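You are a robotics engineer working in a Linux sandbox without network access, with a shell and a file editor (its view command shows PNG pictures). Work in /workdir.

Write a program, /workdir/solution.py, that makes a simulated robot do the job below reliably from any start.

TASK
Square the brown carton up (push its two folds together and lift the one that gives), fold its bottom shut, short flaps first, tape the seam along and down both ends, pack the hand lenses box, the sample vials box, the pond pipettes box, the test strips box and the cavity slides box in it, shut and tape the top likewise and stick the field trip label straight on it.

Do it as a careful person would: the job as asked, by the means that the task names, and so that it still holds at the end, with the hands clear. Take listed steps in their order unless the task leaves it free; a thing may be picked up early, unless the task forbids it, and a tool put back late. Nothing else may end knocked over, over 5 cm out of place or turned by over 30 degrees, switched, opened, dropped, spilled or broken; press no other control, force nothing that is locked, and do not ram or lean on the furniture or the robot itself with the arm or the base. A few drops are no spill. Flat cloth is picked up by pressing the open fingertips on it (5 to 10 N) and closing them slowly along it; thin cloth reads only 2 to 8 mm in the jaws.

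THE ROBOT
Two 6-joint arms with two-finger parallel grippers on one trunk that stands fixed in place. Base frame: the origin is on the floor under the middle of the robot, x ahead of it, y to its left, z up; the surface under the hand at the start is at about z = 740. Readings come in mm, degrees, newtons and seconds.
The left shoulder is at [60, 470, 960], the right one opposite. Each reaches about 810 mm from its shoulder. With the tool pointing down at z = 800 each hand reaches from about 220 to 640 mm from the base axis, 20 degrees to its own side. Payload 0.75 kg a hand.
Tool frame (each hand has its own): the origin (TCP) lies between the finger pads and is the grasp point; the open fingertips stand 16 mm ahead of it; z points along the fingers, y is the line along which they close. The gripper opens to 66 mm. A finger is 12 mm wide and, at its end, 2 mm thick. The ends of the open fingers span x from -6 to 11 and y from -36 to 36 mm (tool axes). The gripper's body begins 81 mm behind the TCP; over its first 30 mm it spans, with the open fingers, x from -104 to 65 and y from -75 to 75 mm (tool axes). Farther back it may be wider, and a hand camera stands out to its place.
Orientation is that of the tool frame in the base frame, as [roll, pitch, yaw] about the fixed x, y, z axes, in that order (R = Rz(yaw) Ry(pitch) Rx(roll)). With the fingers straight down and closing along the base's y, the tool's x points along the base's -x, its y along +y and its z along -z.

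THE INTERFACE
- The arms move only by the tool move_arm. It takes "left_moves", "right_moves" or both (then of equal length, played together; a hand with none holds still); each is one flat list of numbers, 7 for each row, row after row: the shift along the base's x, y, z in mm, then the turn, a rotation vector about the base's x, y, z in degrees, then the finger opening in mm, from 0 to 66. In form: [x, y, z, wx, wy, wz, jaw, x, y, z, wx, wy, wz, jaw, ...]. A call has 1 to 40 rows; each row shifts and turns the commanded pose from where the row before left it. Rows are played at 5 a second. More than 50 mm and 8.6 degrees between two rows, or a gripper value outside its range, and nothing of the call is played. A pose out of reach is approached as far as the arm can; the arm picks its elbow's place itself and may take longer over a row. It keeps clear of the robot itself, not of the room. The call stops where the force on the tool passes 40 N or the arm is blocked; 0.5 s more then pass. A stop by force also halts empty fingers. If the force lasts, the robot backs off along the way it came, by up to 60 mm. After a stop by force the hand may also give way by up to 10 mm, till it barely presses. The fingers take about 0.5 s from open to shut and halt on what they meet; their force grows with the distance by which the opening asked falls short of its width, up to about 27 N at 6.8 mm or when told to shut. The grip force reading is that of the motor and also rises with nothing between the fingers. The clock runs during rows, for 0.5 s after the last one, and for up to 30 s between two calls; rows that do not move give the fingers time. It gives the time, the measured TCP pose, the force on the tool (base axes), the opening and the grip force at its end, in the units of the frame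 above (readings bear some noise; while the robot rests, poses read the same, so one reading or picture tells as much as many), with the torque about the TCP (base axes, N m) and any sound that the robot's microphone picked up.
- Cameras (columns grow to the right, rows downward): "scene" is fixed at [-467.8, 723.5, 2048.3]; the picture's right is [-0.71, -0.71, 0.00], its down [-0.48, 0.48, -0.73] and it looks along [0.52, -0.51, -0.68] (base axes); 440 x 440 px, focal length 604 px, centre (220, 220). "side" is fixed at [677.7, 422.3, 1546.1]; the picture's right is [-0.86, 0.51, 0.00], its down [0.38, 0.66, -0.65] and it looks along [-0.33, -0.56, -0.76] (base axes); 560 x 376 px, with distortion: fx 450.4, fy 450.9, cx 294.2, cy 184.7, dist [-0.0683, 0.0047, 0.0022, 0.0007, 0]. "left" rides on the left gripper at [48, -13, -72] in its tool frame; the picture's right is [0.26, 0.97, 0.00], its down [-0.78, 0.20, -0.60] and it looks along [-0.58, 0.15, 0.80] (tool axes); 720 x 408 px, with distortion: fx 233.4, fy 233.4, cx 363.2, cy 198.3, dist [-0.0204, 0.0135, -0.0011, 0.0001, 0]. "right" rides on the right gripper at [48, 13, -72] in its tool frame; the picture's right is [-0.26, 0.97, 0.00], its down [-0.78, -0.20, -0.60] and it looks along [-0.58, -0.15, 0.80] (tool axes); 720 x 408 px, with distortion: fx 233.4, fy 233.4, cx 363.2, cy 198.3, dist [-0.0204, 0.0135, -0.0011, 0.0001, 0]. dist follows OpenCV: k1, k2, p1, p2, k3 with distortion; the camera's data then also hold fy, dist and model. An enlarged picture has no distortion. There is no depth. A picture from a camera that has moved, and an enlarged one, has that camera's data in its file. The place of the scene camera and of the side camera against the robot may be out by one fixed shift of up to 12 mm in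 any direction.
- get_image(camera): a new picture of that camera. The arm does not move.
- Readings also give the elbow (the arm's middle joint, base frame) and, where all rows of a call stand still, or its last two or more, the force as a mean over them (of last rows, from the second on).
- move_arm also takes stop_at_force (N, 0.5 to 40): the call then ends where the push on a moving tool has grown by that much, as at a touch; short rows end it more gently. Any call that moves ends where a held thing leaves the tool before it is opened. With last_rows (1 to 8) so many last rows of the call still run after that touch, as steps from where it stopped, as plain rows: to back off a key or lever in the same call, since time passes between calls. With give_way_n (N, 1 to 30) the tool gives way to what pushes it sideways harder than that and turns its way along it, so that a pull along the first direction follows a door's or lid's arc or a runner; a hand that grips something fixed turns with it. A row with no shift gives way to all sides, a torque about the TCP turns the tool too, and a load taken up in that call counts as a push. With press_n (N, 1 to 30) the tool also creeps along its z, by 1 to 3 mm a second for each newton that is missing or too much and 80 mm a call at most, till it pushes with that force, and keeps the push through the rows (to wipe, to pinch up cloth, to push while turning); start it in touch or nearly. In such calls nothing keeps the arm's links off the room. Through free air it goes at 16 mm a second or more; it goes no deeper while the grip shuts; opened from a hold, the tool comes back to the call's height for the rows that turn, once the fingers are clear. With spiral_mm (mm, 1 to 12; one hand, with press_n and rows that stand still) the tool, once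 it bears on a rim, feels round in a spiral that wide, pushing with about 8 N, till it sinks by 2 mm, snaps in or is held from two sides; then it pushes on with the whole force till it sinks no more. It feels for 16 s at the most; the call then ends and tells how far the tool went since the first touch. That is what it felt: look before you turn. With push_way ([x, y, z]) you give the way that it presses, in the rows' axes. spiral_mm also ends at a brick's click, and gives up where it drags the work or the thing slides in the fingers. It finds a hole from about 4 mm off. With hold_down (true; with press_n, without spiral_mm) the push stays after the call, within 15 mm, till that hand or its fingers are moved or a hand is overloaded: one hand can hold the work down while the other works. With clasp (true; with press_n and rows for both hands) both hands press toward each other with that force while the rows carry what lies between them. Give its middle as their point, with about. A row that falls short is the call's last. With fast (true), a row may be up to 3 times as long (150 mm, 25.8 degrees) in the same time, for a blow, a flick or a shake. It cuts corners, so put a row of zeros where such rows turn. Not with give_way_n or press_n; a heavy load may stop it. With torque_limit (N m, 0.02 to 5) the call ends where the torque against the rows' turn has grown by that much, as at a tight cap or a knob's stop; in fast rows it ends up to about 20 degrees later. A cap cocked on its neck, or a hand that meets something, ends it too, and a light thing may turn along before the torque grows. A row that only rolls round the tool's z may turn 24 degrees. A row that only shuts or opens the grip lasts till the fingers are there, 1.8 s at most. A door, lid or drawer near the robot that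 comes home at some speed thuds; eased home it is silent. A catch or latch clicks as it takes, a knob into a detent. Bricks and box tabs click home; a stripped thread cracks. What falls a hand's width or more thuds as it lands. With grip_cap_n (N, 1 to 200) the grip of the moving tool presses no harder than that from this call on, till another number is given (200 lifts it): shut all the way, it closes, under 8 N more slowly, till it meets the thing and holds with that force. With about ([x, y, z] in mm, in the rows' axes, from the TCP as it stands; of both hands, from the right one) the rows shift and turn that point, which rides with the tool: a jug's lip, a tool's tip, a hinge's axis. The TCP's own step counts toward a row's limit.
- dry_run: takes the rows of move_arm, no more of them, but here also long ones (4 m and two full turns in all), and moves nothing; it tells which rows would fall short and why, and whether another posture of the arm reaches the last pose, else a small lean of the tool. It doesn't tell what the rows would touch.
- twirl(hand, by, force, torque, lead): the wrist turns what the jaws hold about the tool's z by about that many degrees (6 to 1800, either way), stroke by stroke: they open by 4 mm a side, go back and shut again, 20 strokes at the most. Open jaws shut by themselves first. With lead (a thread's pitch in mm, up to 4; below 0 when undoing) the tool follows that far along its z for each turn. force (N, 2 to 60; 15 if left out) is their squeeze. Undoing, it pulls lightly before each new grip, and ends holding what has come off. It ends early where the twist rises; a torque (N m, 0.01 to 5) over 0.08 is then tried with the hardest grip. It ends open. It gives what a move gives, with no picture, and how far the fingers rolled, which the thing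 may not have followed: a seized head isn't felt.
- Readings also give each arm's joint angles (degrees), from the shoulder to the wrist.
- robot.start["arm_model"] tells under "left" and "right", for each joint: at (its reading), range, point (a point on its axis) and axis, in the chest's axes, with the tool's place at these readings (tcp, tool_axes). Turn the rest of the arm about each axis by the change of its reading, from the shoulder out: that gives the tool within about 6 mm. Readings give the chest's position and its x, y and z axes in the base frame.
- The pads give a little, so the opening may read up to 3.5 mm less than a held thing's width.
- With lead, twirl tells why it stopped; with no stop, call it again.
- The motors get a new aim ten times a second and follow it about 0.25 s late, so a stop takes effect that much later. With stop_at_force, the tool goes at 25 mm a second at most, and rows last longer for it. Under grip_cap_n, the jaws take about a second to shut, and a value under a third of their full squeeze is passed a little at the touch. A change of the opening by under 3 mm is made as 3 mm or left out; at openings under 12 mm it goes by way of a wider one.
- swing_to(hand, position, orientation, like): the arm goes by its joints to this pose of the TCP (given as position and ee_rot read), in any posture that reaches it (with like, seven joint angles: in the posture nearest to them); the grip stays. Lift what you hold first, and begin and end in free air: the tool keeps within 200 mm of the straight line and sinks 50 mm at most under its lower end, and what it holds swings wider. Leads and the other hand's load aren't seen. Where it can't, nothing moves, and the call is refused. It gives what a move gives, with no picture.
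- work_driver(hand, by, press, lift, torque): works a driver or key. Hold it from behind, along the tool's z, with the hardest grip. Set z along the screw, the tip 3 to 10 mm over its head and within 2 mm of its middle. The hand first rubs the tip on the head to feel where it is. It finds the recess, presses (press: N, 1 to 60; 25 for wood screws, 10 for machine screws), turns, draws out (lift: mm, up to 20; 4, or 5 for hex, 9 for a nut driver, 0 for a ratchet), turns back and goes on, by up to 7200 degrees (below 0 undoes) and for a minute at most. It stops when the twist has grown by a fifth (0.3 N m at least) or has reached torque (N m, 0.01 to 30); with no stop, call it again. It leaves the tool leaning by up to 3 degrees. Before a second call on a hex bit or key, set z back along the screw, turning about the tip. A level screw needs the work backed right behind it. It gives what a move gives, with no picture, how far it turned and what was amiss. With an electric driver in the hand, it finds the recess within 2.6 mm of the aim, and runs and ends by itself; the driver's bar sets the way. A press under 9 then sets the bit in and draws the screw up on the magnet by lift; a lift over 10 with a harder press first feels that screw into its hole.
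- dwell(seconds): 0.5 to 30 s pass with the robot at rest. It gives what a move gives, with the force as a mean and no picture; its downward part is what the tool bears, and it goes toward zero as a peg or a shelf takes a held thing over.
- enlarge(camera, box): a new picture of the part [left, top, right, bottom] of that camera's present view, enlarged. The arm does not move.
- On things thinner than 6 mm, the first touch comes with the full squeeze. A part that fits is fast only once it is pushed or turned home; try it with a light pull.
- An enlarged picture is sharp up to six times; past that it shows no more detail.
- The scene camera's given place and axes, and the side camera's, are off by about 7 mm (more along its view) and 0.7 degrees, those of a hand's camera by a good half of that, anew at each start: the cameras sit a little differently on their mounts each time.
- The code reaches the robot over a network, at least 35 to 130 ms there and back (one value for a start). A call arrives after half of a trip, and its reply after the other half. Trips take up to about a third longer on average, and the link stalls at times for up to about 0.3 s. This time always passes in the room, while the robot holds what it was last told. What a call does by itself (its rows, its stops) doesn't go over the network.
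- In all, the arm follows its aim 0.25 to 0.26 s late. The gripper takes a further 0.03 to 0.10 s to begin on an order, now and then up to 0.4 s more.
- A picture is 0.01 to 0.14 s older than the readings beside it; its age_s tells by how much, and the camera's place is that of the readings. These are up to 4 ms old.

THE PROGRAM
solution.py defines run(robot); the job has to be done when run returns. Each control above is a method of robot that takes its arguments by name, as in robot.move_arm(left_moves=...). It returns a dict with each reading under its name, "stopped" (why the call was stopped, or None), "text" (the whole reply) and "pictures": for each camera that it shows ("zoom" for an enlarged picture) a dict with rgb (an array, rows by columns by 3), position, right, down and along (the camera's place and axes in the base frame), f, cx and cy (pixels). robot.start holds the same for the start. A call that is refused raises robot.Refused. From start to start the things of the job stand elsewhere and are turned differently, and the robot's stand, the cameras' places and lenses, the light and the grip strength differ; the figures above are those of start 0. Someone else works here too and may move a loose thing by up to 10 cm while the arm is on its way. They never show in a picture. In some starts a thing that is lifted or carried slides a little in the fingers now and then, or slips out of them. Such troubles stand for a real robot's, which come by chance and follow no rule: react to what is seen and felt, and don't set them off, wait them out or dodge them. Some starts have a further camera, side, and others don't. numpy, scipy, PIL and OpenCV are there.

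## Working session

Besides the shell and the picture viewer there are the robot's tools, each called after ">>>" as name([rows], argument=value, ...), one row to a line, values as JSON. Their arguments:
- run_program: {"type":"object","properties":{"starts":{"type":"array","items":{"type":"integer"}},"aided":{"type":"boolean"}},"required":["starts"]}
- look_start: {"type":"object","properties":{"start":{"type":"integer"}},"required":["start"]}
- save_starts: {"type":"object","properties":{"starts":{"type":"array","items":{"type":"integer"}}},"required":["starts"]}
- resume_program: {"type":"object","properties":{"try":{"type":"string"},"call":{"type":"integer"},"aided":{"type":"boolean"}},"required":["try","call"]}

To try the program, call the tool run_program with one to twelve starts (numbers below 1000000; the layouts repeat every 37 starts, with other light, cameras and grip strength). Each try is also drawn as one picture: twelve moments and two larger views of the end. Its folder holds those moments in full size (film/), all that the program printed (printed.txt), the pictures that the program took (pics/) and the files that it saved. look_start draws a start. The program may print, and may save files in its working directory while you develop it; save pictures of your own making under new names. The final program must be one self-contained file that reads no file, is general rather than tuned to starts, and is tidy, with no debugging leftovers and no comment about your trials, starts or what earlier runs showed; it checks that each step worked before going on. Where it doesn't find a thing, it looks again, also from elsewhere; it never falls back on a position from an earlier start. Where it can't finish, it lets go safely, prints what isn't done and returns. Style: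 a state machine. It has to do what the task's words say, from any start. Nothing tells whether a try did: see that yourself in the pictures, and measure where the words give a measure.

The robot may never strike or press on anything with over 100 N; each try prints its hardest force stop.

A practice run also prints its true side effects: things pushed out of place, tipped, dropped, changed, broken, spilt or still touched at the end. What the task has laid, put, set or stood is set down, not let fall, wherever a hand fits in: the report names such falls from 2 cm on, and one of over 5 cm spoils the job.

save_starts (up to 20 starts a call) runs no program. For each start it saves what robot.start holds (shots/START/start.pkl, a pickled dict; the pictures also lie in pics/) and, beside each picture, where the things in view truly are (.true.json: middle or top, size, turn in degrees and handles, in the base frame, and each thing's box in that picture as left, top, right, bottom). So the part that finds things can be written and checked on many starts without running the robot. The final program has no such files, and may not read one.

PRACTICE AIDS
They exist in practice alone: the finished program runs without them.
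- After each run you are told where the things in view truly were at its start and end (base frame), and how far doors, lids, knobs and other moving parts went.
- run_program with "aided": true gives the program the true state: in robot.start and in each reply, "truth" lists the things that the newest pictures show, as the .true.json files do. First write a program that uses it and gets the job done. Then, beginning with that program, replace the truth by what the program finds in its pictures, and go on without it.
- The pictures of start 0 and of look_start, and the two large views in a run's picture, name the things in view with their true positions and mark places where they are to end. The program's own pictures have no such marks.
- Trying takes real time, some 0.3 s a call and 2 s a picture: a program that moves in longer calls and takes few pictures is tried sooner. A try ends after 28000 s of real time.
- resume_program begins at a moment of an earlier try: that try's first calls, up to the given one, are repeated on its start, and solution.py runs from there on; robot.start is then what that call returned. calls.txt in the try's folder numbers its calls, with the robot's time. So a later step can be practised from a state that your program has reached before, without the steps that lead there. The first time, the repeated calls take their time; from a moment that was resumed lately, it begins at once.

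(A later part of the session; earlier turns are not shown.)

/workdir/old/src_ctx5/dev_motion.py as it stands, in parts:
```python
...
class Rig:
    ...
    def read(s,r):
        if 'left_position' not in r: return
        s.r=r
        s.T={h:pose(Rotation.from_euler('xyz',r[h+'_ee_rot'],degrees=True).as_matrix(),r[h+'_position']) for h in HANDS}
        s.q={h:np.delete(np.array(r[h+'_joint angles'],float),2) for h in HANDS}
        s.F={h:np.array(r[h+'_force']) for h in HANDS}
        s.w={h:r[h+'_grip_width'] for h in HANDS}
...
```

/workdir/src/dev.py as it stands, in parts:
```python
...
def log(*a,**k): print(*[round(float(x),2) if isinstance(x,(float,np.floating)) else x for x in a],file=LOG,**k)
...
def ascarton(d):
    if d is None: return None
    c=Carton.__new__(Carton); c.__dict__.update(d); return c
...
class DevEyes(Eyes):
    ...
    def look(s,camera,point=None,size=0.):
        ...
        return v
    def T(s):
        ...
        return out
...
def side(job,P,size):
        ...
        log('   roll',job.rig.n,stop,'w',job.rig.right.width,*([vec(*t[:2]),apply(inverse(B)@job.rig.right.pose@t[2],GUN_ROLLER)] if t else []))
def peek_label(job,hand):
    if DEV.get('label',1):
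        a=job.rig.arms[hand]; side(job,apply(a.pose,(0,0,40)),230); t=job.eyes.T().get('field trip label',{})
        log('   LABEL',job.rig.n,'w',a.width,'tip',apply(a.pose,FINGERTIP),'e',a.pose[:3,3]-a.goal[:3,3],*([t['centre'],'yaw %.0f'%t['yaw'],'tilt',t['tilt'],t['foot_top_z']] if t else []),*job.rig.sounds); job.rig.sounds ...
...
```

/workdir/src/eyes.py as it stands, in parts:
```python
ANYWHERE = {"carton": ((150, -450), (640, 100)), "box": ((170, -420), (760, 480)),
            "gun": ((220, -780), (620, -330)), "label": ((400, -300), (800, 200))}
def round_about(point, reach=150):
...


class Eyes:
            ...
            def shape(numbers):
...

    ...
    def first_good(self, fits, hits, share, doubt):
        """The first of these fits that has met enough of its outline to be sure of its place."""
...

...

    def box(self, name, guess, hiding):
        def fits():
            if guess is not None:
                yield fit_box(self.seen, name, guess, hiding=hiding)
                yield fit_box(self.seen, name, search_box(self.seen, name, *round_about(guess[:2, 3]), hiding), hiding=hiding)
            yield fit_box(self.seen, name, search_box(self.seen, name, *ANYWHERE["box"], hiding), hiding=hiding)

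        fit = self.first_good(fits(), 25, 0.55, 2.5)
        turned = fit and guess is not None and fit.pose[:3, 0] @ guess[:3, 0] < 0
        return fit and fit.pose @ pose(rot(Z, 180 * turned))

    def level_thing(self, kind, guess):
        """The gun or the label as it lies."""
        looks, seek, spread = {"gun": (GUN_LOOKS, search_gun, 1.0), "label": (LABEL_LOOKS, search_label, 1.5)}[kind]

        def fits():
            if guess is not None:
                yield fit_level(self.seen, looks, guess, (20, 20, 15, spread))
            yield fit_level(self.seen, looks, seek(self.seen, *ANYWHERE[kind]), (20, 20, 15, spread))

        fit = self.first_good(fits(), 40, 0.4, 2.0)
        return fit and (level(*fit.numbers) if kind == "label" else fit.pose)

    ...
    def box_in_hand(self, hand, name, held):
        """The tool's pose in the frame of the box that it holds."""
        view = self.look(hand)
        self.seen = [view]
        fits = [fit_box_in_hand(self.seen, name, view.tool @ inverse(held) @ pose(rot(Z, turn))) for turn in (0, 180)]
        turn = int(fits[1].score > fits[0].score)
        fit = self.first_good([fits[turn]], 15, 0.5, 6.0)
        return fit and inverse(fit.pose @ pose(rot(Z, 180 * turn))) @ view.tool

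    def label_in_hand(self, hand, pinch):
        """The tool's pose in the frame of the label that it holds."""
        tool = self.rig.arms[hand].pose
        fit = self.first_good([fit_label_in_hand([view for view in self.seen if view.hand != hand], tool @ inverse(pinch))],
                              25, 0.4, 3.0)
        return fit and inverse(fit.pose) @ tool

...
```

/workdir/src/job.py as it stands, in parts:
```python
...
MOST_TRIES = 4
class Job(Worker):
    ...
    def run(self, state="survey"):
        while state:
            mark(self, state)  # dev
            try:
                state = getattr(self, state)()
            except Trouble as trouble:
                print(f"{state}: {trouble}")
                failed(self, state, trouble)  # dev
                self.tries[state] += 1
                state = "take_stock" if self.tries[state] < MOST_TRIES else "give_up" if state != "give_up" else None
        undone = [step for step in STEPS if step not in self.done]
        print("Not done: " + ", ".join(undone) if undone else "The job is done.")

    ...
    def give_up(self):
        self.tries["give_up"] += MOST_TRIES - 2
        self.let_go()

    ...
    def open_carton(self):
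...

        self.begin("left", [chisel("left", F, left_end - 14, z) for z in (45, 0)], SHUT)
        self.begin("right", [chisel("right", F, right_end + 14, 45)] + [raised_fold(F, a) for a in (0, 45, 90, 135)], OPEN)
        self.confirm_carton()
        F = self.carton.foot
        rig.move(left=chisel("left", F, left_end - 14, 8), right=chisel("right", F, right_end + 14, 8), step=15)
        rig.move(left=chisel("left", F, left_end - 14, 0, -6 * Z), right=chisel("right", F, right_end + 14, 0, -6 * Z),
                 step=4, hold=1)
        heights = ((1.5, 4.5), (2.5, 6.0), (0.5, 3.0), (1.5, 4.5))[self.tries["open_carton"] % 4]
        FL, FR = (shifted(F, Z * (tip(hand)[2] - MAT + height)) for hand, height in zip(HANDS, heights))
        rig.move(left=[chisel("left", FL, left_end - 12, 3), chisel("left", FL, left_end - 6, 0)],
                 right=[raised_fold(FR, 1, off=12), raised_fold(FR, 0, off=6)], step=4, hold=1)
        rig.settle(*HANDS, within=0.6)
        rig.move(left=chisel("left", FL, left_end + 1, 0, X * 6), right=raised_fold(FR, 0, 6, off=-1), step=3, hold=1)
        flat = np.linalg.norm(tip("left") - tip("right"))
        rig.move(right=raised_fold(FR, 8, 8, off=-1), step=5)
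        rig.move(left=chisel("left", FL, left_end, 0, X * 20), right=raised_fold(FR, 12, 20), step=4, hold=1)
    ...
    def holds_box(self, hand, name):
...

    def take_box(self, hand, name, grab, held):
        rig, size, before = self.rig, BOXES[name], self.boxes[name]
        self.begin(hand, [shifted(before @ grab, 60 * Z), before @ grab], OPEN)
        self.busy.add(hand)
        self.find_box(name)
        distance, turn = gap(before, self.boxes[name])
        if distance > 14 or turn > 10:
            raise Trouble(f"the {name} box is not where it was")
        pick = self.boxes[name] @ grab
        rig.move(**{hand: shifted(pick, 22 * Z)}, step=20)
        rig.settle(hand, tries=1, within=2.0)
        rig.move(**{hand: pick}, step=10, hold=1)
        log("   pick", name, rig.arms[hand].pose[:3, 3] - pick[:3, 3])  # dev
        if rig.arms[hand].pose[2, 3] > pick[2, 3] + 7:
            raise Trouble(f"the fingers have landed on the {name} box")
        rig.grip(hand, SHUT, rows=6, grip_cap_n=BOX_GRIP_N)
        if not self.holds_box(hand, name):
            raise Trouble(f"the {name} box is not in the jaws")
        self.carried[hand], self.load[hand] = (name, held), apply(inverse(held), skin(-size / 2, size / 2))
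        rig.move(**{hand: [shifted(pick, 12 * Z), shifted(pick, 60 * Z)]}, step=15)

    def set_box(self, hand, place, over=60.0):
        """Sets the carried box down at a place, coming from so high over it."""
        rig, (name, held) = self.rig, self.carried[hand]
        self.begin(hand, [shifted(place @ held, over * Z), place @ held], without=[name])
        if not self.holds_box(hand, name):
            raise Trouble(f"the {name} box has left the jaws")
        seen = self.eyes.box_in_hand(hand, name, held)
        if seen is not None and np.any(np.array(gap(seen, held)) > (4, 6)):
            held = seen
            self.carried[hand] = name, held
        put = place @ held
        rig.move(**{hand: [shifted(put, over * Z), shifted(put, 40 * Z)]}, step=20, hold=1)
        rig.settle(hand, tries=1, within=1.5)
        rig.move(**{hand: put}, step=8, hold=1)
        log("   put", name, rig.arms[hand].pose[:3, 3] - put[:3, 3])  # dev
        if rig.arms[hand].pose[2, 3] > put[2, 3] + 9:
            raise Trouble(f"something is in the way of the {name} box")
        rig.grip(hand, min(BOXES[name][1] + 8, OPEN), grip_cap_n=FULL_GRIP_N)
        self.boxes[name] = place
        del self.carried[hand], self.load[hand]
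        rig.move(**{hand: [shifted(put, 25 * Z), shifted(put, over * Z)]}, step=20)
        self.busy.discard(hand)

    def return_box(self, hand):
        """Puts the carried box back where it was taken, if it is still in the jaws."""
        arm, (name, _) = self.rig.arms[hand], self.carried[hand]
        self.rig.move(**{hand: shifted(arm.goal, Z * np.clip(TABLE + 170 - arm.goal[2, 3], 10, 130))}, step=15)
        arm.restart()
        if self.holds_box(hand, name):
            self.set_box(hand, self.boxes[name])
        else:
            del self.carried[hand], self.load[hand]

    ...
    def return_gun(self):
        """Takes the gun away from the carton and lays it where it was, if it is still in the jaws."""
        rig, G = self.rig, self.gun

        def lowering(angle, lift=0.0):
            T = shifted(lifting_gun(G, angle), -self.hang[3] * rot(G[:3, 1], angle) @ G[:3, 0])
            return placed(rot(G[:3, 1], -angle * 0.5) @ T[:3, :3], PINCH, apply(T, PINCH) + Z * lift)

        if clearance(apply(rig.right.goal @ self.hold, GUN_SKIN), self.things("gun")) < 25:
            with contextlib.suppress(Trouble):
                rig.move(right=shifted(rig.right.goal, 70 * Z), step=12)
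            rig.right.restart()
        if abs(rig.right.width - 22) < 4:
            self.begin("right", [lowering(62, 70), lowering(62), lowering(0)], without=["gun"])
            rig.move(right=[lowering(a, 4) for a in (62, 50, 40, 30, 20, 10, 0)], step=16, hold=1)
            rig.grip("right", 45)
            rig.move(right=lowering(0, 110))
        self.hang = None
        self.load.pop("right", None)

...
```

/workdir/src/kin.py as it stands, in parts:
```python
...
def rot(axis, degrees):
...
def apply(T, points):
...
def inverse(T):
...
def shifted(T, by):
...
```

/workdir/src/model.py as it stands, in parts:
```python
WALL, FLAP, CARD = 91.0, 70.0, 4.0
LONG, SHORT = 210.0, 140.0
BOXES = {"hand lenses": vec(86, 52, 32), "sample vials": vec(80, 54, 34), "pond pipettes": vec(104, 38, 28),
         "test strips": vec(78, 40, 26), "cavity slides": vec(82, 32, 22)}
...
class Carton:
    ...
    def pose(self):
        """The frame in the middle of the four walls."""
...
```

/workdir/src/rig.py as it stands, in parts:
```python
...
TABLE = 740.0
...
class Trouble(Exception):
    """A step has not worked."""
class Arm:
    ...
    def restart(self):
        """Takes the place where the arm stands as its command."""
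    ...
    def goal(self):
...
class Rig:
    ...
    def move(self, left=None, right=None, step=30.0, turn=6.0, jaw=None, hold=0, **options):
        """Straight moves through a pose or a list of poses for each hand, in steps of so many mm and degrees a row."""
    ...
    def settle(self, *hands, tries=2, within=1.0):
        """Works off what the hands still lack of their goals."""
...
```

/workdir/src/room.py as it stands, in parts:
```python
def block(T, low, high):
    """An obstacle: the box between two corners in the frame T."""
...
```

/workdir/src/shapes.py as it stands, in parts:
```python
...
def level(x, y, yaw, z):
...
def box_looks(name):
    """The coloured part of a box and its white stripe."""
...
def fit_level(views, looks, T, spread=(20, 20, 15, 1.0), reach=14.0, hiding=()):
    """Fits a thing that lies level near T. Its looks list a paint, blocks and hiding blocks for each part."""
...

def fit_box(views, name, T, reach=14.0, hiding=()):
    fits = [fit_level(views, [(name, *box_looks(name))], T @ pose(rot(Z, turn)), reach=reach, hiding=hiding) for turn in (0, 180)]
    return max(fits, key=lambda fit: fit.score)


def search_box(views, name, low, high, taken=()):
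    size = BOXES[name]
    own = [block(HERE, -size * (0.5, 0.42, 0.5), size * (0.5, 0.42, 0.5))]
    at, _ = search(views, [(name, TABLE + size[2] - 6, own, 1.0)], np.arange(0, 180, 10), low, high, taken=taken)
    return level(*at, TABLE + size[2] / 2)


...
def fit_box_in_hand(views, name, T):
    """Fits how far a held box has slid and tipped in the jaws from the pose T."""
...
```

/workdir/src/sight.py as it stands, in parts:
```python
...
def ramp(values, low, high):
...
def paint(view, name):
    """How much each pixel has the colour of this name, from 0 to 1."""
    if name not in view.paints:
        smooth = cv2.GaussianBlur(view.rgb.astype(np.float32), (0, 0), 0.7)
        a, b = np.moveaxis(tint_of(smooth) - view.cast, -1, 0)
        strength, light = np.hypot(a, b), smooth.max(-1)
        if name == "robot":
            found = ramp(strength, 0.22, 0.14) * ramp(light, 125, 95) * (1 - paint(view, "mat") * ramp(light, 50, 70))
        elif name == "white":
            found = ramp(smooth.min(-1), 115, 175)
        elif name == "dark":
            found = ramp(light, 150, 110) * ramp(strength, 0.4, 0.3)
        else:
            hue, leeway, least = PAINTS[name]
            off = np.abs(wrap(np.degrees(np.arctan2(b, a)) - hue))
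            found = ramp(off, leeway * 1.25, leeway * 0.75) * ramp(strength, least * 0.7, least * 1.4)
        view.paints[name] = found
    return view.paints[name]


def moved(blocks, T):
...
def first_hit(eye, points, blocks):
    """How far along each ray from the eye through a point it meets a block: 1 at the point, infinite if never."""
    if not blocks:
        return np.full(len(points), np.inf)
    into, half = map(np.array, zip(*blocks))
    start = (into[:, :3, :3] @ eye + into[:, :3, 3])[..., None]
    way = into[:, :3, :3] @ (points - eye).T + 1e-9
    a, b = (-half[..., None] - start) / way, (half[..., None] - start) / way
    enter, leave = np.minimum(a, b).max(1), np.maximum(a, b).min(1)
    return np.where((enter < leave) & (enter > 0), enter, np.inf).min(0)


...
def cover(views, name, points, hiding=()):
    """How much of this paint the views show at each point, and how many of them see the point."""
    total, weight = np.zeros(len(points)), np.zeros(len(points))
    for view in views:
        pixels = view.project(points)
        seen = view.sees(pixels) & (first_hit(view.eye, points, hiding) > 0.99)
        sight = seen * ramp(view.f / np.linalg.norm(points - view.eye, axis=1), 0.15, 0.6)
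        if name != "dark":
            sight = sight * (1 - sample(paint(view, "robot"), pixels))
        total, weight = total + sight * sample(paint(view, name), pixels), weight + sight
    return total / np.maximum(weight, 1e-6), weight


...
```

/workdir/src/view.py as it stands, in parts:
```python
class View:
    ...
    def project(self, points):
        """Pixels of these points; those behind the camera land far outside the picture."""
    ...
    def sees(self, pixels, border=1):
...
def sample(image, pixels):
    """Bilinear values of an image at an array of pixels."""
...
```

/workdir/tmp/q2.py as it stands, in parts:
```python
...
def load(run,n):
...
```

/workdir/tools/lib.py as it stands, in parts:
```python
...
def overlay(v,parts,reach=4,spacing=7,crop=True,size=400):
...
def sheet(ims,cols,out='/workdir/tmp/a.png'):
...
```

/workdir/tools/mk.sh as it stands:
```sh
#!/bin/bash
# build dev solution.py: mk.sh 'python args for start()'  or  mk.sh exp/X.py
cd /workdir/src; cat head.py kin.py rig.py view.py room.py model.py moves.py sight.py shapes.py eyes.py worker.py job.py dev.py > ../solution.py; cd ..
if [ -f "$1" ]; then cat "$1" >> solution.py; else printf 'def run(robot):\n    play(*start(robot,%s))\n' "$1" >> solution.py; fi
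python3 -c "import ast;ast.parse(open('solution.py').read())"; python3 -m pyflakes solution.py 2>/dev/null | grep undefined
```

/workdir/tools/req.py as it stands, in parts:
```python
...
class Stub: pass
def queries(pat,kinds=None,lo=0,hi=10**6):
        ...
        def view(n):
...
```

View /workdir/tmp/a.png

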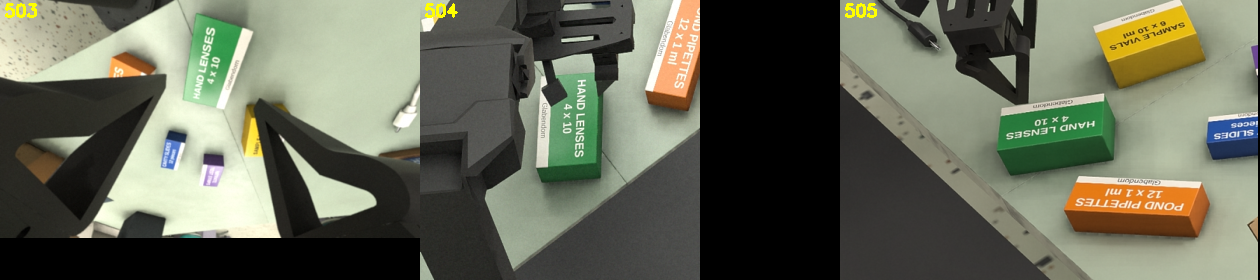

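```bash
cd /workdir && python3 - <<'E'
import json,glob
for s in (8,11,20,3):
    t=json.load(open(glob.glob(f'shots/{s}/pics/*scene.true.json')[0])); t=t['things'] if isinstance(t,dict) else t
    print(s,[(x['name'],x.get('size')) for x in t if 'box' in x['name']])
E
cat src/view.py | sed -n 1,132p
```

```text
8 [('hand lenses box', [86.0, 52.0, 32.0]), ('sample vials box', [80.0, 54.0, 34.0]), ('pond pipettes box', [104.0, 38.0, 28.0]), ('test strips box', [78.0, 40.0, 26.0]), ('cavity slides box', [82.0, 32.0, 22.0])]
11 [('hand lenses box', [86.0, 52.0, 32.0]), ('sample vials box', [80.0, 54.0, 34.0]), ('pond pipettes box', [104.0, 38.0, 28.0]), ('test strips box', [78.0, 40.0, 26.0]), ('cavity slides box', [82.0, 32.0, 22.0])]
20 [('hand lenses box', [86.0, 52.0, 32.0]), ('sample vials box', [80.0, 54.0, 34.0]), ('pond pipettes box', [104.0, 38.0, 28.0]), ('test strips box', [78.0, 40.0, 26.0]), ('cavity slides box', [82.0, 32.0, 22.0])]
3 [('hand lenses box', [86.0, 52.0, 32.0]), ('sample vials box', [80.0, 54.0, 34.0]), ('pond pipettes box', [104.0, 38.0, 28.0]), ('test strips box', [78.0, 40.0, 26.0]), ('cavity slides box', [82.0, 32.0, 22.0])]


class View:
    """A picture and the place of its camera."""

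    def __init__(self, picture, arm=None):
        self.rgb = np.ascontiguousarray(picture["rgb"])
        self.height, self.width = self.rgb.shape[:2]
        self.f, self.centre = float(picture["f"]), vec(picture["cx"], picture["cy"])
        self.dist = np.array(picture.get("dist", np.zeros(5)), float)
        axes = np.column_stack([picture["right"], picture["down"], picture["along"]])
        self.place = pose(Rotation.from_matrix(axes).as_matrix(), picture["position"])
        self.hand = arm.hand if arm else None
        self.cast, self.paints, self.doubt = np.zeros(2), {}, 0.8 if arm else 1.5
        if arm:
            self.read_joints, self.jaw = arm.read_joints.copy(), arm.width
            self.on_tool = inverse(arm.read) @ self.place
            self.correct(arm.offsets, arm.mount)

    def correct(self, offsets, mount):
        self.tool = forward(self.hand, self.read_joints + offsets)[0]
        self.place = self.tool @ self.on_tool @ mount

    @property
    def eye(self):
        return self.place[:3, 3]

    def project(self, points):
        """Pixels of these points; those behind the camera land far outside the picture."""
        c = (np.asarray(points, float) - self.eye) @ self.place[:3, :3]
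        n = c[..., :2] / np.maximum(c[..., 2:], 1.0)
        u, v = n[..., 0], n[..., 1]
        r = np.minimum(u * u + v * v, 6.0)
        k1, k2, p1, p2 = self.dist[:4]
        g = 1 + k1 * r + k2 * r * r
        n = np.stack([u * g + 2 * p1 * u * v + p2 * (r + 2 * u * u), v * g + p1 * (r + 2 * v * v) + 2 * p2 * u * v], -1)
        return np.where(c[..., 2:] > 1.0, n * self.f + self.centre - PIXEL_MIDDLE, -1e4)

    def local_rays(self, pixels):
        n = (np.asarray(pixels, float).reshape(-1, 2) + PIXEL_MIDDLE - self.centre) / self.f
        n = cv2.undistortPoints(n[:, None], np.eye(3), self.dist)[:, 0]
        rays = np.column_stack([n, np.ones(len(n))])
        return rays / np.linalg.norm(rays, axis=1, keepdims=True)

    def rays(self, pixels):
        return self.local_rays(pixels) @ self.place[:3, :3].T

    def at_height(self, pixels, z):
        rays = self.rays(pixels)
        return self.eye + rays * ((z - self.eye[2]) / rays[:, 2])[:, None]

    def sees(self, pixels, border=1):
        u, v = pixels[..., 0], pixels[..., 1]
        return (u >= border) & (v >= border) & (u <= self.width - 1 - border) & (v <= self.height - 1 - border)


PIXEL_MIDDLE = 0.5


def sample(image, pixels):
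    """Bilinear values of an image at an array of pixels."""
    flat = np.asarray(pixels, np.float32).reshape(-1, 2)
    padded = np.zeros((-(-len(flat) // 1024) * 1024 or 1024, 2), np.float32)
    padded[:len(flat)] = flat
    grid = padded.reshape(-1, 1024, 2)
    values = cv2.remap(image, grid[..., 0], grid[..., 1], cv2.INTER_LINEAR, borderMode=cv2.BORDER_REPLICATE)
    return values.reshape(-1, *image.shape[2:])[:len(flat)].reshape(*np.shape(pixels)[:-1], *image.shape[2:])


def match_views(views):
    """Rays of the same spots in pairs of hand pictures: the two views' numbers and the two rays."""
    sift = cv2.SIFT_create(1500, contrastThreshold=0.015)
    spots = []
    for view in views:
        own = [v.rgb.mean(2) for v in views if v.hand == view.hand]
        fingers = (np.percentile(own, 85, axis=0) < 125).astype(np.uint8)
        free = 255 * (1 - cv2.dilate(fingers, np.ones((15, 15), np.uint8)))
        points, looks = sift.detectAndCompute(cv2.cvtColor(view.rgb, cv2.COLOR_RGB2GRAY), free)
        if len(points) < 12:
            spots.append(None)
            continue
        spots.append((view.local_rays([p.pt for p in points]), np.sqrt(looks / looks.sum(1, keepdims=True))))
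    pairs = []
    for i, j in itertools.combinations(range(len(views)), 2):
        if spots[i] is None or spots[j] is None:
            continue
        likeness = spots[i][1] @ spots[j][1].T
        rows, best = np.arange(len(likeness)), likeness.argmax(1)
        second, first = np.partition(likeness, -2, axis=1)[:, -2:].T
        keep = (1 - first < 0.64 * (1 - second)) & (likeness.argmax(0)[best] == rows)
        a, b = spots[i][0][keep], spots[j][0][best[keep]]
        across = np.cross(a @ views[i].place[:3, :3].T, b @ views[j].place[:3, :3].T)
        keep = np.abs(across @ unit(views[i].eye - views[j].eye)) < 0.2
        a, b = a[keep], b[keep]
        if len(a) < 12:
            continue
        _, keep = cv2.findEssentialMat(a[:, :2] / a[:, 2:], b[:, :2] / b[:, 2:], np.eye(3), cv2.RANSAC, 0.999, 1 / 233)
        if keep is not None and keep.sum() >= 12:
            keep = np.flatnonzero(keep)[:120]
            pairs.append((np.full(len(keep), i), np.full(len(keep), j), a[keep], b[keep]))
    if not pairs:
        raise Trouble("the hand cameras show nothing to calibrate on")
    return [np.concatenate(part) for part in zip(*pairs)]


def calibrate(rig, views):
    """Finds each arm's joint offsets and camera mount, as those that make its pictures agree."""
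    first, second, rays_a, rays_b = match_views(views)
    spread = np.tile([2, 0.6, 0.6, 3, 3, 3, 0.3, 0.3, 0.3, 3, 3, 3], 2)

    def adopt(p):
        for arm, values in zip(rig.arms.values(), p.reshape(2, 12)):
            arm.offsets, arm.mount = values[:6].copy(), pose(from_rotvec(values[6:9]), values[9:])
        for view in views:
            view.correct(rig.arms[view.hand].offsets, rig.arms[view.hand].mount)

    def misses(p):
        adopt(p)
        places = np.array([view.place for view in views])
        a = np.einsum("nij,nj->ni", places[first, :3, :3], rays_a)
        b = np.einsum("nij,nj->ni", places[second, :3, :3], rays_b)
        base = places[first, :3, 3] - places[second, :3, 3]
        ca, cb = np.cross(base, a), np.cross(base, b)
        return views[0].f * (ca * b).sum(1) / np.sqrt((ca * ca).sum(1) + (cb * cb).sum(1))

    p = np.zeros(24)
    for scale in (20, 10, 10, 5, 3, 2, 1, 1, 0.6, 0.6, 0.5):
        r = misses(p)
        weight = (1 + (r / scale) ** 2) ** -0.75 / max(scale, 1.5)
        J = np.column_stack([(misses(p + d) - r) / 1e-3 * weight for d in np.eye(24) * 1e-3])
        p -= np.linalg.solve(J.T @ J + np.diag(spread ** -2.0), J.T @ (r * weight) + p / spread ** 2)
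    return np.abs(misses(p))
```

```bash
cd /workdir && python3 - <<'E'
p='src/job.py'; s=open(p).read()
s=s.replace('''        self.rig.move(**{hand: shifted(arm.goal, Z * np.clip(TABLE + 170 - arm.goal[2, 3], 10, 130))}, step=15)
        arm.restart()
''','''        with contextlib.suppress(Trouble):
            self.rig.move(**{hand: shifted(arm.goal, Z * np.clip(TABLE + 170 - arm.goal[2, 3], 10, 130))}, step=15)
        arm.restart()
''')
s=s.replace('''        rig.move(**{hand: pick}, step=10, hold=1)
        log("   pick", name, rig.arms[hand].pose[:3, 3] - pick[:3, 3])  # dev
''','''        peek_box(self, hand, name, pick)  # dev
        rig.move(**{hand: pick}, step=10, hold=1)
        log("   pick", name, rig.arms[hand].pose[:3, 3] - pick[:3, 3])  # dev
        peek_box(self, hand, name, pick)  # dev
''')
s=s.replace('''        rig.move(**{hand: [shifted(pick, 12 * Z), shifted(pick, 60 * Z)]}, step=15)

''','''        rig.move(**{hand: [shifted(pick, 12 * Z), shifted(pick, 60 * Z)]}, step=15, hold=1)
        self.check_held(hand)

''')
s=s.replace('''    def take_box(self''','''    def check_held(self, hand):
        name = self.carried[hand][0]
        if not self.holds_box(hand, name):
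            raise Trouble(f"the {name} box has left the jaws")

    def take_box(self''')
s=s.replace('''        if not self.holds_box(hand, name):
            raise Trouble(f"the {name} box has left the jaws")
        seen =''','''        self.check_held(hand)
        seen =''')
open(p,'w').write(s)
p='src/dev.py'; s=open(p).read()
s=s.replace('def peek_label(','''def peek_box(job,hand,name,pick):
    if DEV.get('box'):
        a=job.rig.arms[hand]; job.eyes.look(hand); side(job,pick[:3,3],120); t=job.eyes.T().get(name+' box',{})
        log('   BOX',job.rig.n,'w',a.width,'e',a.pose[:3,3]-pick[:3,3],'F',a.force,'q',a.joints,*(['in tool',apply(inverse(a.pose),t['centre']),t['yaw'],t['tilt']] if t else []))
def peek_label(''')
open(p,'w').write(s)
E
tools/mk.sh "'094_start11',500,halt=3,box=1,trace=1,peek=1"
```

```text
(no output)
```

>>> resume_program(try="094_start11", call=500, aided=true)

```text
start 11: the program ran to its end; ended at 698 s after 66 calls; force stops 0; side effects: pond lenses is still touched; picture: runs/095_start11/film.png
truly, at the start (base frame, mm): brown carton middle [405.0, -237.0, 743.0], turned -108.0 degrees; hand lenses box middle [427.0, 16.0, 756.0], turned 73.0 degrees; brown carton inside top [367.0, -225.0, 815.0], turned -108.0 degrees; sample vials box middle [528.0, 55.0, 757.0], turned 52.0 degrees; pond pipettes box middle [455.0, 187.0, 754.0], turned -109.0 degrees; test strips box middle [348.0, -28.0, 753.0], turned 92.0 degrees; cavity slides box middle [264.0, 0.0, 751.0], turned 113.0 degrees; field trip label middle [679.0, -133.0, 815.0], turned -61.0 degrees; brown carton back wall middle [362.0, -370.0, 752.0], turned to 178.0 degrees (shut 90.0, open 0.0); brown carton back bottom flap middle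 [285.0, -345.0, 752.0], turned to 0.0 degrees (shut 90.0, open 0.0); brown carton back top flap middle [440.0, -395.0, 752.0], turned to 0.0 degrees (shut 90.0, open 0.0); brown carton front bottom flap middle [327.0, -212.0, 743.0], turned to 0.0 degrees (shut 90.0, open 0.0); brown carton left wall middle [416.0, -203.0, 750.0], turned to 2.0 degrees (shut 90.0, open 0.0); brown carton left bottom flap middle [342.0, -180.0, 750.0], turned to 0.0 degrees (shut 90.0, open 0.0); brown carton front top flap middle [482.0, -261.0, 743.0], turned to 0.0 degrees (shut 90.0, open 0.0); brown carton left top flap middle [489.0, -227.0, 750.0], turned to 0.0 degrees (shut 90.0, open 0.0)
truly, at the end (base frame, mm): brown carton middle [422.0, -150.0, 789.0], turned -90.0 degrees; hand lenses box middle [277.0, 71.0, 756.0], turned -94.0 degrees; brown carton inside top [351.0, -149.0, 749.0], turned -90.0 degrees; sample vials box middle [409.0, 348.0, 757.0], turned 161.0 degrees; pond pipettes box middle [286.0, 190.0, 754.0], turned 128.0 degrees; test strips box middle [487.0, 230.0, 753.0], turned -30.0 degrees; cavity slides box middle [407.0, 187.0, 751.0], turned 141.0 degrees; field trip label middle [679.0, -133.0, 815.0], turned -61.0 degrees; brown carton left wall middle [351.0, -46.0, 789.0], turned to 87.4 degrees (shut 90.0, open 0.0); brown carton left top flap middle [350.0, -30.0, 863.0], turned to -26.3 degrees (shut 90.0, open 0.0); brown carton left bottom flap middle [352.0, -81.0, 747.0], turned to 89.9 degrees (shut 90.0, open 0.0); brown carton back wall middle [279.0, -155.0, 789.0], turned to 92.6 degrees (shut 90.0, open 0.0); brown carton back bottom flap middle [314.0, -155.0, 743.0], turned to 90.0 degrees (shut 90.0, open 0.0); brown carton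 back top flap middle [258.0, -155.0, 864.0], turned to -34.7 degrees (shut 90.0, open 0.0); brown carton front bottom flap middle [387.0, -150.0, 743.0], turned to 90.2 degrees (shut 90.0, open 0.0); brown carton front top flap middle [449.0, -150.0, 858.0], turned to -48.0 degrees (shut 90.0, open 0.0)
truly, parts that move: brown carton back wall turns from 90 (shut) to 0 (open) degrees: 178 at the start, 45 to 178 on the way, 92.6 at the end; brown carton back bottom flap turns from 90 (shut) to 0 (open) degrees: 0 at the start, -8.7 to 90.1 on the way, 90 at the end; brown carton back top flap turns from 90 (shut) to 0 (open) degrees: 0 at the start, -70.9 to 8.2 on the way, -34.7 at the end; brown carton front bottom flap turns from 90 (shut) to 0 (open) degrees: 0 at the start, -5.5 to 90.3 on the way, 90.2 at the end; brown carton left wall turns from 90 (shut) to 0 (open) degrees: 2 at the start, 2 to 135 on the way, 87.4 at the end; brown carton left bottom flap turns from 90 (shut) to 0 (open) degrees: 0 at the start, 0 to 111.1 on the way, 89.9 at the end; brown carton front top flap turns from 90 (shut) to 0 (open) degrees: 0 at the start, -95.6 to 2.4 on the way, -48 at the end; brown carton left top flap turns from 90 (shut) to 0 (open) degrees: 0 at the start, -55.6 to 0 on the way, -26.3 at the end
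pack_boxes: the fingers have landed on the hand lenses box
pack_boxes: the fingers have landed on the hand lenses box
```

```bash
cd /workdir; cut -c1-220 runs/095_start11/log.txt; cat runs/095_start11/printed.txt | tail
```

```text
== pack_boxes 500 t0
   hand lenses  #505 Lscsi 158 0.92 d0.7 [282.8 313.  756.  143.7] | err [-1.   0.9  0.  -0.3] 
   BOX 509 w 66.1 e [-3.8  3.1 21.1] F [-2.   1.4  4.3] q [ 35.2  10.  136.4  -0.2  34.9  -1. ] in tool [-2.1 -0.5 39.6] 144.02 0
   pick hand lenses [-2.5  1.6  7.3]
   BOX 512 w 66.1 e [-2.5  1.6  7.3] F [ 0.5 -0.7  4.7] q [ 35.3  12.7 136.6  -0.2  31.4  -0.9] in tool [ 0.4 -0.1 25.8] 144.02 0
!! TROUBLE pack_boxes 512 the fingers have landed on the hand lenses box
   PEEK 513 Bt=-35 Bw=93 Ft=-48 Lb=90 Lt=-26 Lw=87 Rw=87
== take_stock 513 t0
   C #518 Lscsi 318 0.92 d1.3 up [ 348.  -152.8  -89.6   88.5] [-36 -47 -28 -38] | err [ 1.5 -1.5  0.8  1.1] [-35 -48 -28 -36] 
   hand lenses  #520 scsi 113 0.91 d1.3 [282.2 314.2 756.  144.4] | err [-1.6  2.1  0.   0.3] 
   sample vials #523 Lscsi 167 0.90 d0.8 [402.7 350.1 757.  160.7] | err [-2.   0.9  0.  -0.4] 
   pond pipette #525 scsi 122 0.92 d1.3 [280.5 192.9 754.  128.5] | err [-1.2  1.8  0.   0.4] 
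   test strips  #528 Lscsi 101 0.87 d0.9 [481.3 232.  753.  -29.6] | err [-1.4  0.8  0.   0.4] 
   cavity slide #531 Lscsi 128 0.97 d0.8 [401.2 189.3 751.  140.8] | err [-1.6  1.2  0.  -0.2] 
== splay_flaps 531 t0
== pack_boxes 531 t0
   hand lenses  #535 Lscsi 151 0.92 d0.8 [282.1 313.2 756.  144. ] | err [-1.6  1.1  0.  -0. ] 
   BOX 539 w 66.1 e [-0.2 -1.  22. ] F [ 0.5 -0.5  3.8] q [ 35.6   9.8 136.3  -0.3  33.8  -0.5] in tool [ 3.5  0.9 40.5] 144.02 0
   pick hand lenses [ 1.4 -1.7  4.1]
   BOX 542 w 66.1 e [ 1.4 -1.7  4.1] F [ 2.3 -0.2  4.2] q [ 35.5  13.2 136.8  -0.3  29.1  -0.4] in tool [ 5.5  0.5 22.5] 144.02 0
   held #546 L 70 0.96 d1.4 [-0.2  0.5 -1.6  0.  -1.7  0. ] | true [-0.3  1.  -2.5] 1
   put hand lenses [ 1.3 -0.8  3.7]
   hand lenses  #554 Lscsi 120 0.99 d0.7 [271.6  69.8 756.  -93.9] | err [-0.2 -0.3  0.   0. ] 
   hand lenses  #559 Rscsi 101 0.93 d0.8 [283.2  67.4 756.  -94.1] | err [11.4 -2.7  0.  -0.1] 
   BOX 562 w 66.1 e [-1.1 -0.2 22.4] F [0.5 1.5 3.1] q [ 67.7  60.2  41.4  -0.1  77.7 -17.8] in tool [ 3.3 10.6 40.8] -93.98 0
   pick hand lenses [-0.8  1.6 15.9]
   BOX 565 w 66.1 e [-0.8  1.6 15.9] F [ 2.8  4.5 19.5] q [ 67.7  60.2  42.8   0.2  75.4 -18.9] in tool [ 3.4 10.  34.2] -93.98 0
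!! TROUBLE pack_boxes 565 the fingers have landed on the hand lenses box
   PEEK 566 Bb=90 Bt=-35 Bw=93 Fb=90 Ft=-48 Lb=90 Lt=-26 Lw=87
pack_boxes: the fingers have landed on the hand lenses box
pack_boxes: the fingers have landed on the hand lenses box
```

```bash
cd /workdir && cat > tmp/q3.py <<'E'
exec(open('/workdir/tools/req.py').read().split("if __name__")[0])
ims=[]
for run,n,kind,a,e in queries(sys.argv[1],['box'],int(sys.argv[2]),int(sys.argv[3])):
    name,guess,hid=a
    for turn in (0,180):
        f=fit_level(e.seen,[(name,*box_looks(name))],guess@pose(rot(Z,turn)),hiding=hid); print(n,turn,f.numbers,f.hits,round(f.share,2),f.score)
        own,st=box_looks(name); ims+=[overlay(v,[(name,moved(own,f.pose),moved(st,f.pose)+hid)],spacing=5,size=300) for v in e.seen]
sheet(ims,3)
E
python3 tmp/q3.py 095_start11 559 559
```

```text
559 0 [271.9  68.1 -93.9 756.5] 67 1.0 67
559 180 [283.2  67.4  85.9 756.5] 101 0.93 85
```

View /workdir/tmp/a.png

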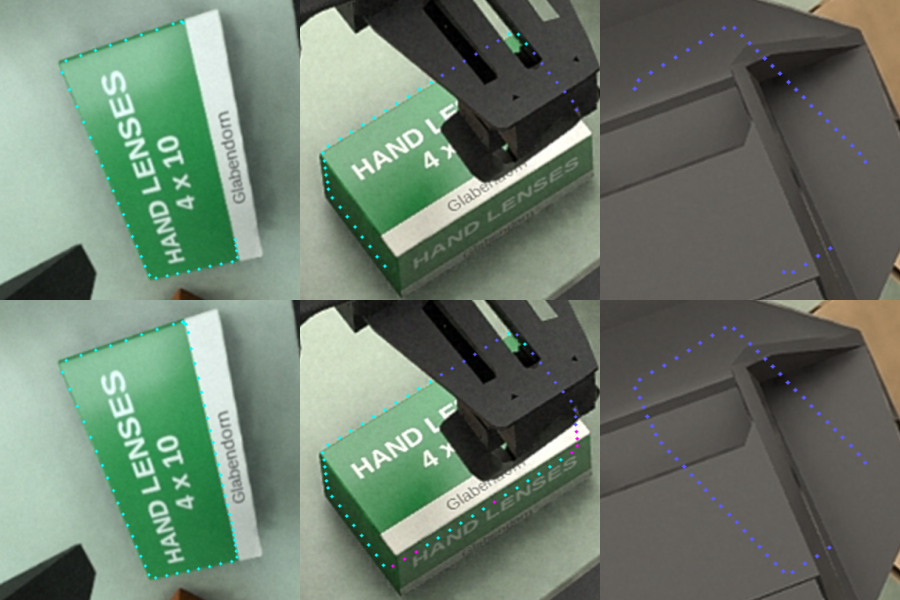

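```bash
cd /workdir && python3 - <<'E'
p='src/shapes.py'; s=open(p).read()
a=s.index('def fit_box(views'); b=s.index('def search_box(')
s=s[:a]+'''def stripe_shows(views, name, T, hiding):
    """How well the pictures bear out the white stripe on the top of a box at T, and the coloured sides under it."""
    half, along = BOXES[name] / 2, np.linspace(-0.9, 0.9, 9)
    stripe = [(x, -0.78, 1) for x in along]
    sides = [(x, y, 0.7) for x in along for y in (-1, 1)] + [(x, -0.8, z) for x in (-1, 1) for z in (0, 0.3, 0.6)]
    hiding, score = [block(T, 0.5 - half, half - 0.5), *hiding], 0.0
    for colour, points, counts in ((name, stripe, -1), ("stripe", stripe, 1), (name, sides, 1)):
        share, weight = cover(views, colour, apply(T, half * points), hiding)
        score += np.sum(weight * (counts * (share - 0.5) - 0.5))
    return score


def fit_box(views, name, T, hiding, trust=0.0):
    """Fits a box near T, either way round; trust favours the way that T has."""
    fits = [fit_level(views, [(name, *box_looks(name))], T @ pose(rot(Z, turn)), hiding=hiding) for turn in (0, 180)]
    scores = [stripe_shows(views, name, fit.pose, hiding) + 20 * fit.share for fit in fits]
    DEV["stripe"] = scores, fits  # dev
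    return fits[int(scores[1] > scores[0] + trust)]


'''+s[b:]
open(p,'w').write(s)
p='src/sight.py'; s=open(p).read()
s=s.replace('''        elif name == "dark":
            found''','''        elif name == "stripe":
            found = ramp(smooth.min(-1), 90, 130) * ramp(b - a, 0.1, 0.04) * ramp(strength, 0.2, 0.12)
        elif name == "dark":
            found''')
s=s.replace('''    if not blocks:
        return np.full(len(points), np.inf)''','''    if not len(blocks):
        return np.full(len(points), np.inf)''')
s=s.replace("seen = view.sees(pixels) & (first_hit(view.eye, points, hiding) > 0.99)","seen = view.sees(pixels) & (first_hit(view.eye, points, hiding) > 0.999)")
open(p,'w').write(s)
p='src/eyes.py'; s=open(p).read()
a=s.index('    def box(self, name'); b=s.index('    def level_thing(')
s=s[:a]+'''    def box(self, name, guess, hiding):
        def fits():
            if guess is not None:
                yield fit_box(self.seen, name, guess, hiding, trust=3.0)
                yield fit_box(self.seen, name, search_box(self.seen, name, *round_about(guess[:2, 3]), hiding), hiding)
            yield fit_box(self.seen, name, search_box(self.seen, name, *ANYWHERE["box"], hiding), hiding)

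        fit = self.first_good(fits(), 25, 0.55, 2.5)
        return fit and fit.pose

'''+s[b:]
a=s.index('        fits = [fit_box_in_hand('); b=s.index('    def label_in_hand(')
s=s[:a]+'''        fit = self.first_good([fit_box_in_hand(self.seen, name, view.tool @ inverse(held))], 15, 0.5, 6.0)
        return fit and inverse(fit.pose) @ view.tool

'''+s[b:]
open(p,'w').write(s)
E
cat > tmp/q4.py <<'E'
exec(open('/workdir/tools/req.py').read().split("if __name__")[0])
for run,n,kind,a,e in queries(sys.argv[1],['box']):
    name,guess,hid=a; t=e.rig.fresh.get(name+' box')
    if not t: continue
    T=level(*t['centre'][:2],t['yaw'],t['centre'][2])
    out=[]
    for V in ([e.seen]+([[v] for v in e.seen] if len(e.seen)<5 else [])):
        fit_box(V,name,T,hid); sc,f=DEV['stripe']; out.append('%s %.0f'%(''.join(v.cam[:2] for v in V[-3:]),sc[0]-sc[1]))
    print(run[-7:],n,name[:6],*out)
E
python3 tmp/q4.py '09[45]*' | paste - - | column -t -s$'\t'
```

```text
bash: column: command not found
```

```bash
cd /workdir && python3 tmp/q4.py '09[45]*' | paste - - 
```

```text
start11 32 hand l rileri 266	start11 32 sample rileri 191
start11 32 pond p rileri 110	start11 32 test s rileri 141
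start11 32 cavity rileri 96	start11 42 pond p lescsi 31 le 15 sc 11 si 9
start11 56 pond p lescsi 48 le 12 sc 18 si 19	start11 60 cavity lescsi 49 le 13 sc 14 si 18
start11 74 cavity lescsi 46 le 14 sc 16 si 15	start11 78 test s lescsi 39 le 2 sc 18 si 21
start11 91 test s lescsi 17 le 2 sc 12 si 14	start11 95 hand l lescsi 47 le 9 sc 18 si 21
start11 109 hand l lescsi 41 le 8 sc 19 si 20	start11 113 sample lescsi 55 le 26 sc 17 si 13
start11 120 hand l scsi 39 sc 23 si 19	start11 124 sample riscsi 55 le 17 ri -1 sc 16 si 12
start11 126 pond p scsi 46 sc 27 si 20	start11 129 test s lescsi 41 le 20 sc 20 si 12
start11 132 cavity lescsi 52 le 12 sc 24 si 17	start11 137 sample riscsi 36 le 20 ri 9 sc 18 si -7
start11 152 sample riscsi 25 ri 0 sc 22 si 20	start11 157 sample lescsi 48 le 9 sc 21 si 19
start11 172 sample lescsi 42 le 10 sc 17 si 21	start11 291 hand l riscsi 45 ri 22 sc 23 si 19
start11 295 sample riscsi 47 le 3 ri 0 sc 14 si 21	start11 298 pond p riscsi 58 ri 19 sc 26 si 20
start11 302 test s riscsi 49 le 15 ri 17 sc 20 si 11	start11 306 cavity riscsi 45 le 11 ri 0 sc 22 si 10
start11 335 hand l riscsi 41 le 19 ri 20 sc 23 si 19	start11 339 sample riscsi 48 le 3 ri -0 sc 13 si 20
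start11 342 pond p riscsi 61 ri 23 sc 26 si 20	start11 346 test s riscsi 43 le 2 ri 10 sc 19 si 17
start11 350 cavity riscsi 49 le 11 ri 0 sc 25 si 14	start11 505 hand l lescsi 41 le 8 sc 19 si 19
start20 32 hand l rileri 133	start20 32 sample rileri 231
start20 32 pond p rileri 104	start20 32 test s rileri 40
start20 32 cavity rileri 150	start20 42 hand l lescsi 43 le 9 sc 20 si 16
start20 56 hand l lescsi 52 le 8 sc 20 si 26	start20 60 cavity lescsi 34 le 8 sc 10 si 3
start20 74 cavity lescsi 57 le 15 sc 15 si 15	start20 78 sample lescsi 47 le 9 sc 20 si 20
start20 93 sample lescsi 48 le 9 sc 19 si 22	start20 363 hand l lescsi 52 le 6 sc 19 si 26
start20 378 hand l lescsi 22 le 9 sc 2 si 16	start20 383 hand l riscsi 22 ri 3 sc 1 si 17
start20 406 sample lescsi 48 le 9 sc 19 si 22	start20 420 sample lescsi 21 le 9 sc 2 si 19
start20 425 sample riscsi 26 ri 5 sc 2 si 19	_start8 32 hand l rileri 166
_start8 32 sample rileri 196	_start8 32 pond p rileri 64
_start8 32 test s rileri 156	_start8 32 cavity rileri 156
_start8 42 hand l lescsi 46 le 9 sc 20 si 18	_start8 57 hand l lescsi 30 le 9 sc 18 si 21
_start8 61 sample lescsi 52 le 11 sc 19 si 32	_start8 75 sample lescsi 29 le 10 sc 20 si 9
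_start8 79 cavity lescsi 27 le -0 sc 17 si 8	_start8 92 hand l lescsi 30 le -0 sc 18 si 25
_start8 95 sample lescsi 39 le 12 sc 21 si 31	_start8 98 pond p lescsi 54 le 25 sc 19 si 19
_start8 101 test s lescsi 55 le 12 sc 25 si 21	_start8 104 cavity lescsi 46 le 21 sc 18 si 21
_start8 109 cavity riscsi 45 le 3 ri 17 sc 13 si 11	_start8 123 hand l lescsi 35 le 2 sc 18 si 25
_start8 126 sample lescsi 42 le 12 sc 20 si 30	_start8 129 pond p lescsi 54 le 25 sc 19 si 19
_start8 132 test s lescsi 54 le 12 sc 25 si 19	_start8 136 cavity riscsi 53 le 0 ri 21 sc 17 si 21
_start8 141 cavity riscsi 45 le 3 ri 18 sc 18 si 12	start11 505 hand l lescsi 43 le 8 sc 19 si 19
start11 520 hand l scsi 40 sc 24 si 19	start11 523 sample lescsi 45 le 12 sc 14 si 22
start11 525 pond p scsi 47 sc 28 si 20	start11 528 test s lescsi 31 le 15 sc 18 si 12
start11 531 cavity lescsi 52 le 11 sc 23 si 17	start11 535 hand l lescsi 46 le 8 sc 19 si 19
start11 554 hand l lescsi 33 le 9 sc 21 si 12	start11 559 hand l riscsi 12 ri 0 sc 15 si -1
```

```bash
cd /workdir && python3 - <<'E'
p='src/job.py'; s=open(p).read()
s=s.replace('''        rig.move(**{hand: pick}, step=10, hold=1)
        log("   pick"''','''        rig.move(**{hand: pick}, step=10, hold=1)
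        rig.settle(hand, tries=1, within=4.0)
        log("   pick"''')
s=s.replace("pick[2, 3] + 7:","pick[2, 3] + 9:")
s=s.replace('''        rig.move(**{hand: put}, step=8, hold=1)
''','''        rig.move(**{hand: put}, step=8, hold=1)
        if rig.arms[hand].pose[2, 3] > put[2, 3] + 3:
            rig.settle(hand, tries=1)
''')
s=s.replace('''                self.tries[state] += 1
                state = "take_stock" if self.tries[state] < MOST_TRIES else "give_up" if state != "give_up" else None
''','''                self.tries[state, len(self.done)] += 1
                tired = self.tries[state, len(self.done)] >= MOST_TRIES
                state = None if state == "give_up" else "give_up" if tired else "take_stock"
''')
s=s.replace('''        self.tries["give_up"] += MOST_TRIES - 2
''','')
s=s.replace('''[self.tries["open_carton"] % 4]''','''[self.tries["open_carton", 0] % 4]''')
open(p,'w').write(s)
E
cat > tmp/q5.py <<'E'
exec(open('/workdir/tools/req.py').read().split("if __name__")[0])
ims=[]
for run,n,kind,a,e in queries(sys.argv[1],['tape']):
    c=ascarton(a[0]); B=c.rim; end=LONG/2+CARD+.5
    ws=np.arange(-70,70.1,1.0)
    s_=np.arange(-end-70,end+70,1.0)
    P=np.array([[(np.clip(u,-end,end),w,CARD/2+.5-max(0,abs(u)-end)) for u in s_] for w in ws[::-1]])
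    for v in e.seen:
        Q=apply(B,P.reshape(-1,3)); px=v.project(Q); ok=v.sees(px)&(first_hit(v.eye,Q,[block(B,(-108,-73,-90),(108,73,1.5))])>.999)
        im=(sample(v.rgb,px)*ok[:,None]).reshape(*P.shape[:2],3).astype('uint8').copy(); cv2.putText(im,f'{run[-3:]} {v.n} {v.cam}',(2,12),0,.4,(255,255,0)); ims.append(im)
sheet(ims,4)
E
python3 tmp/q5.py '094*'
```

```text
(no output)
```

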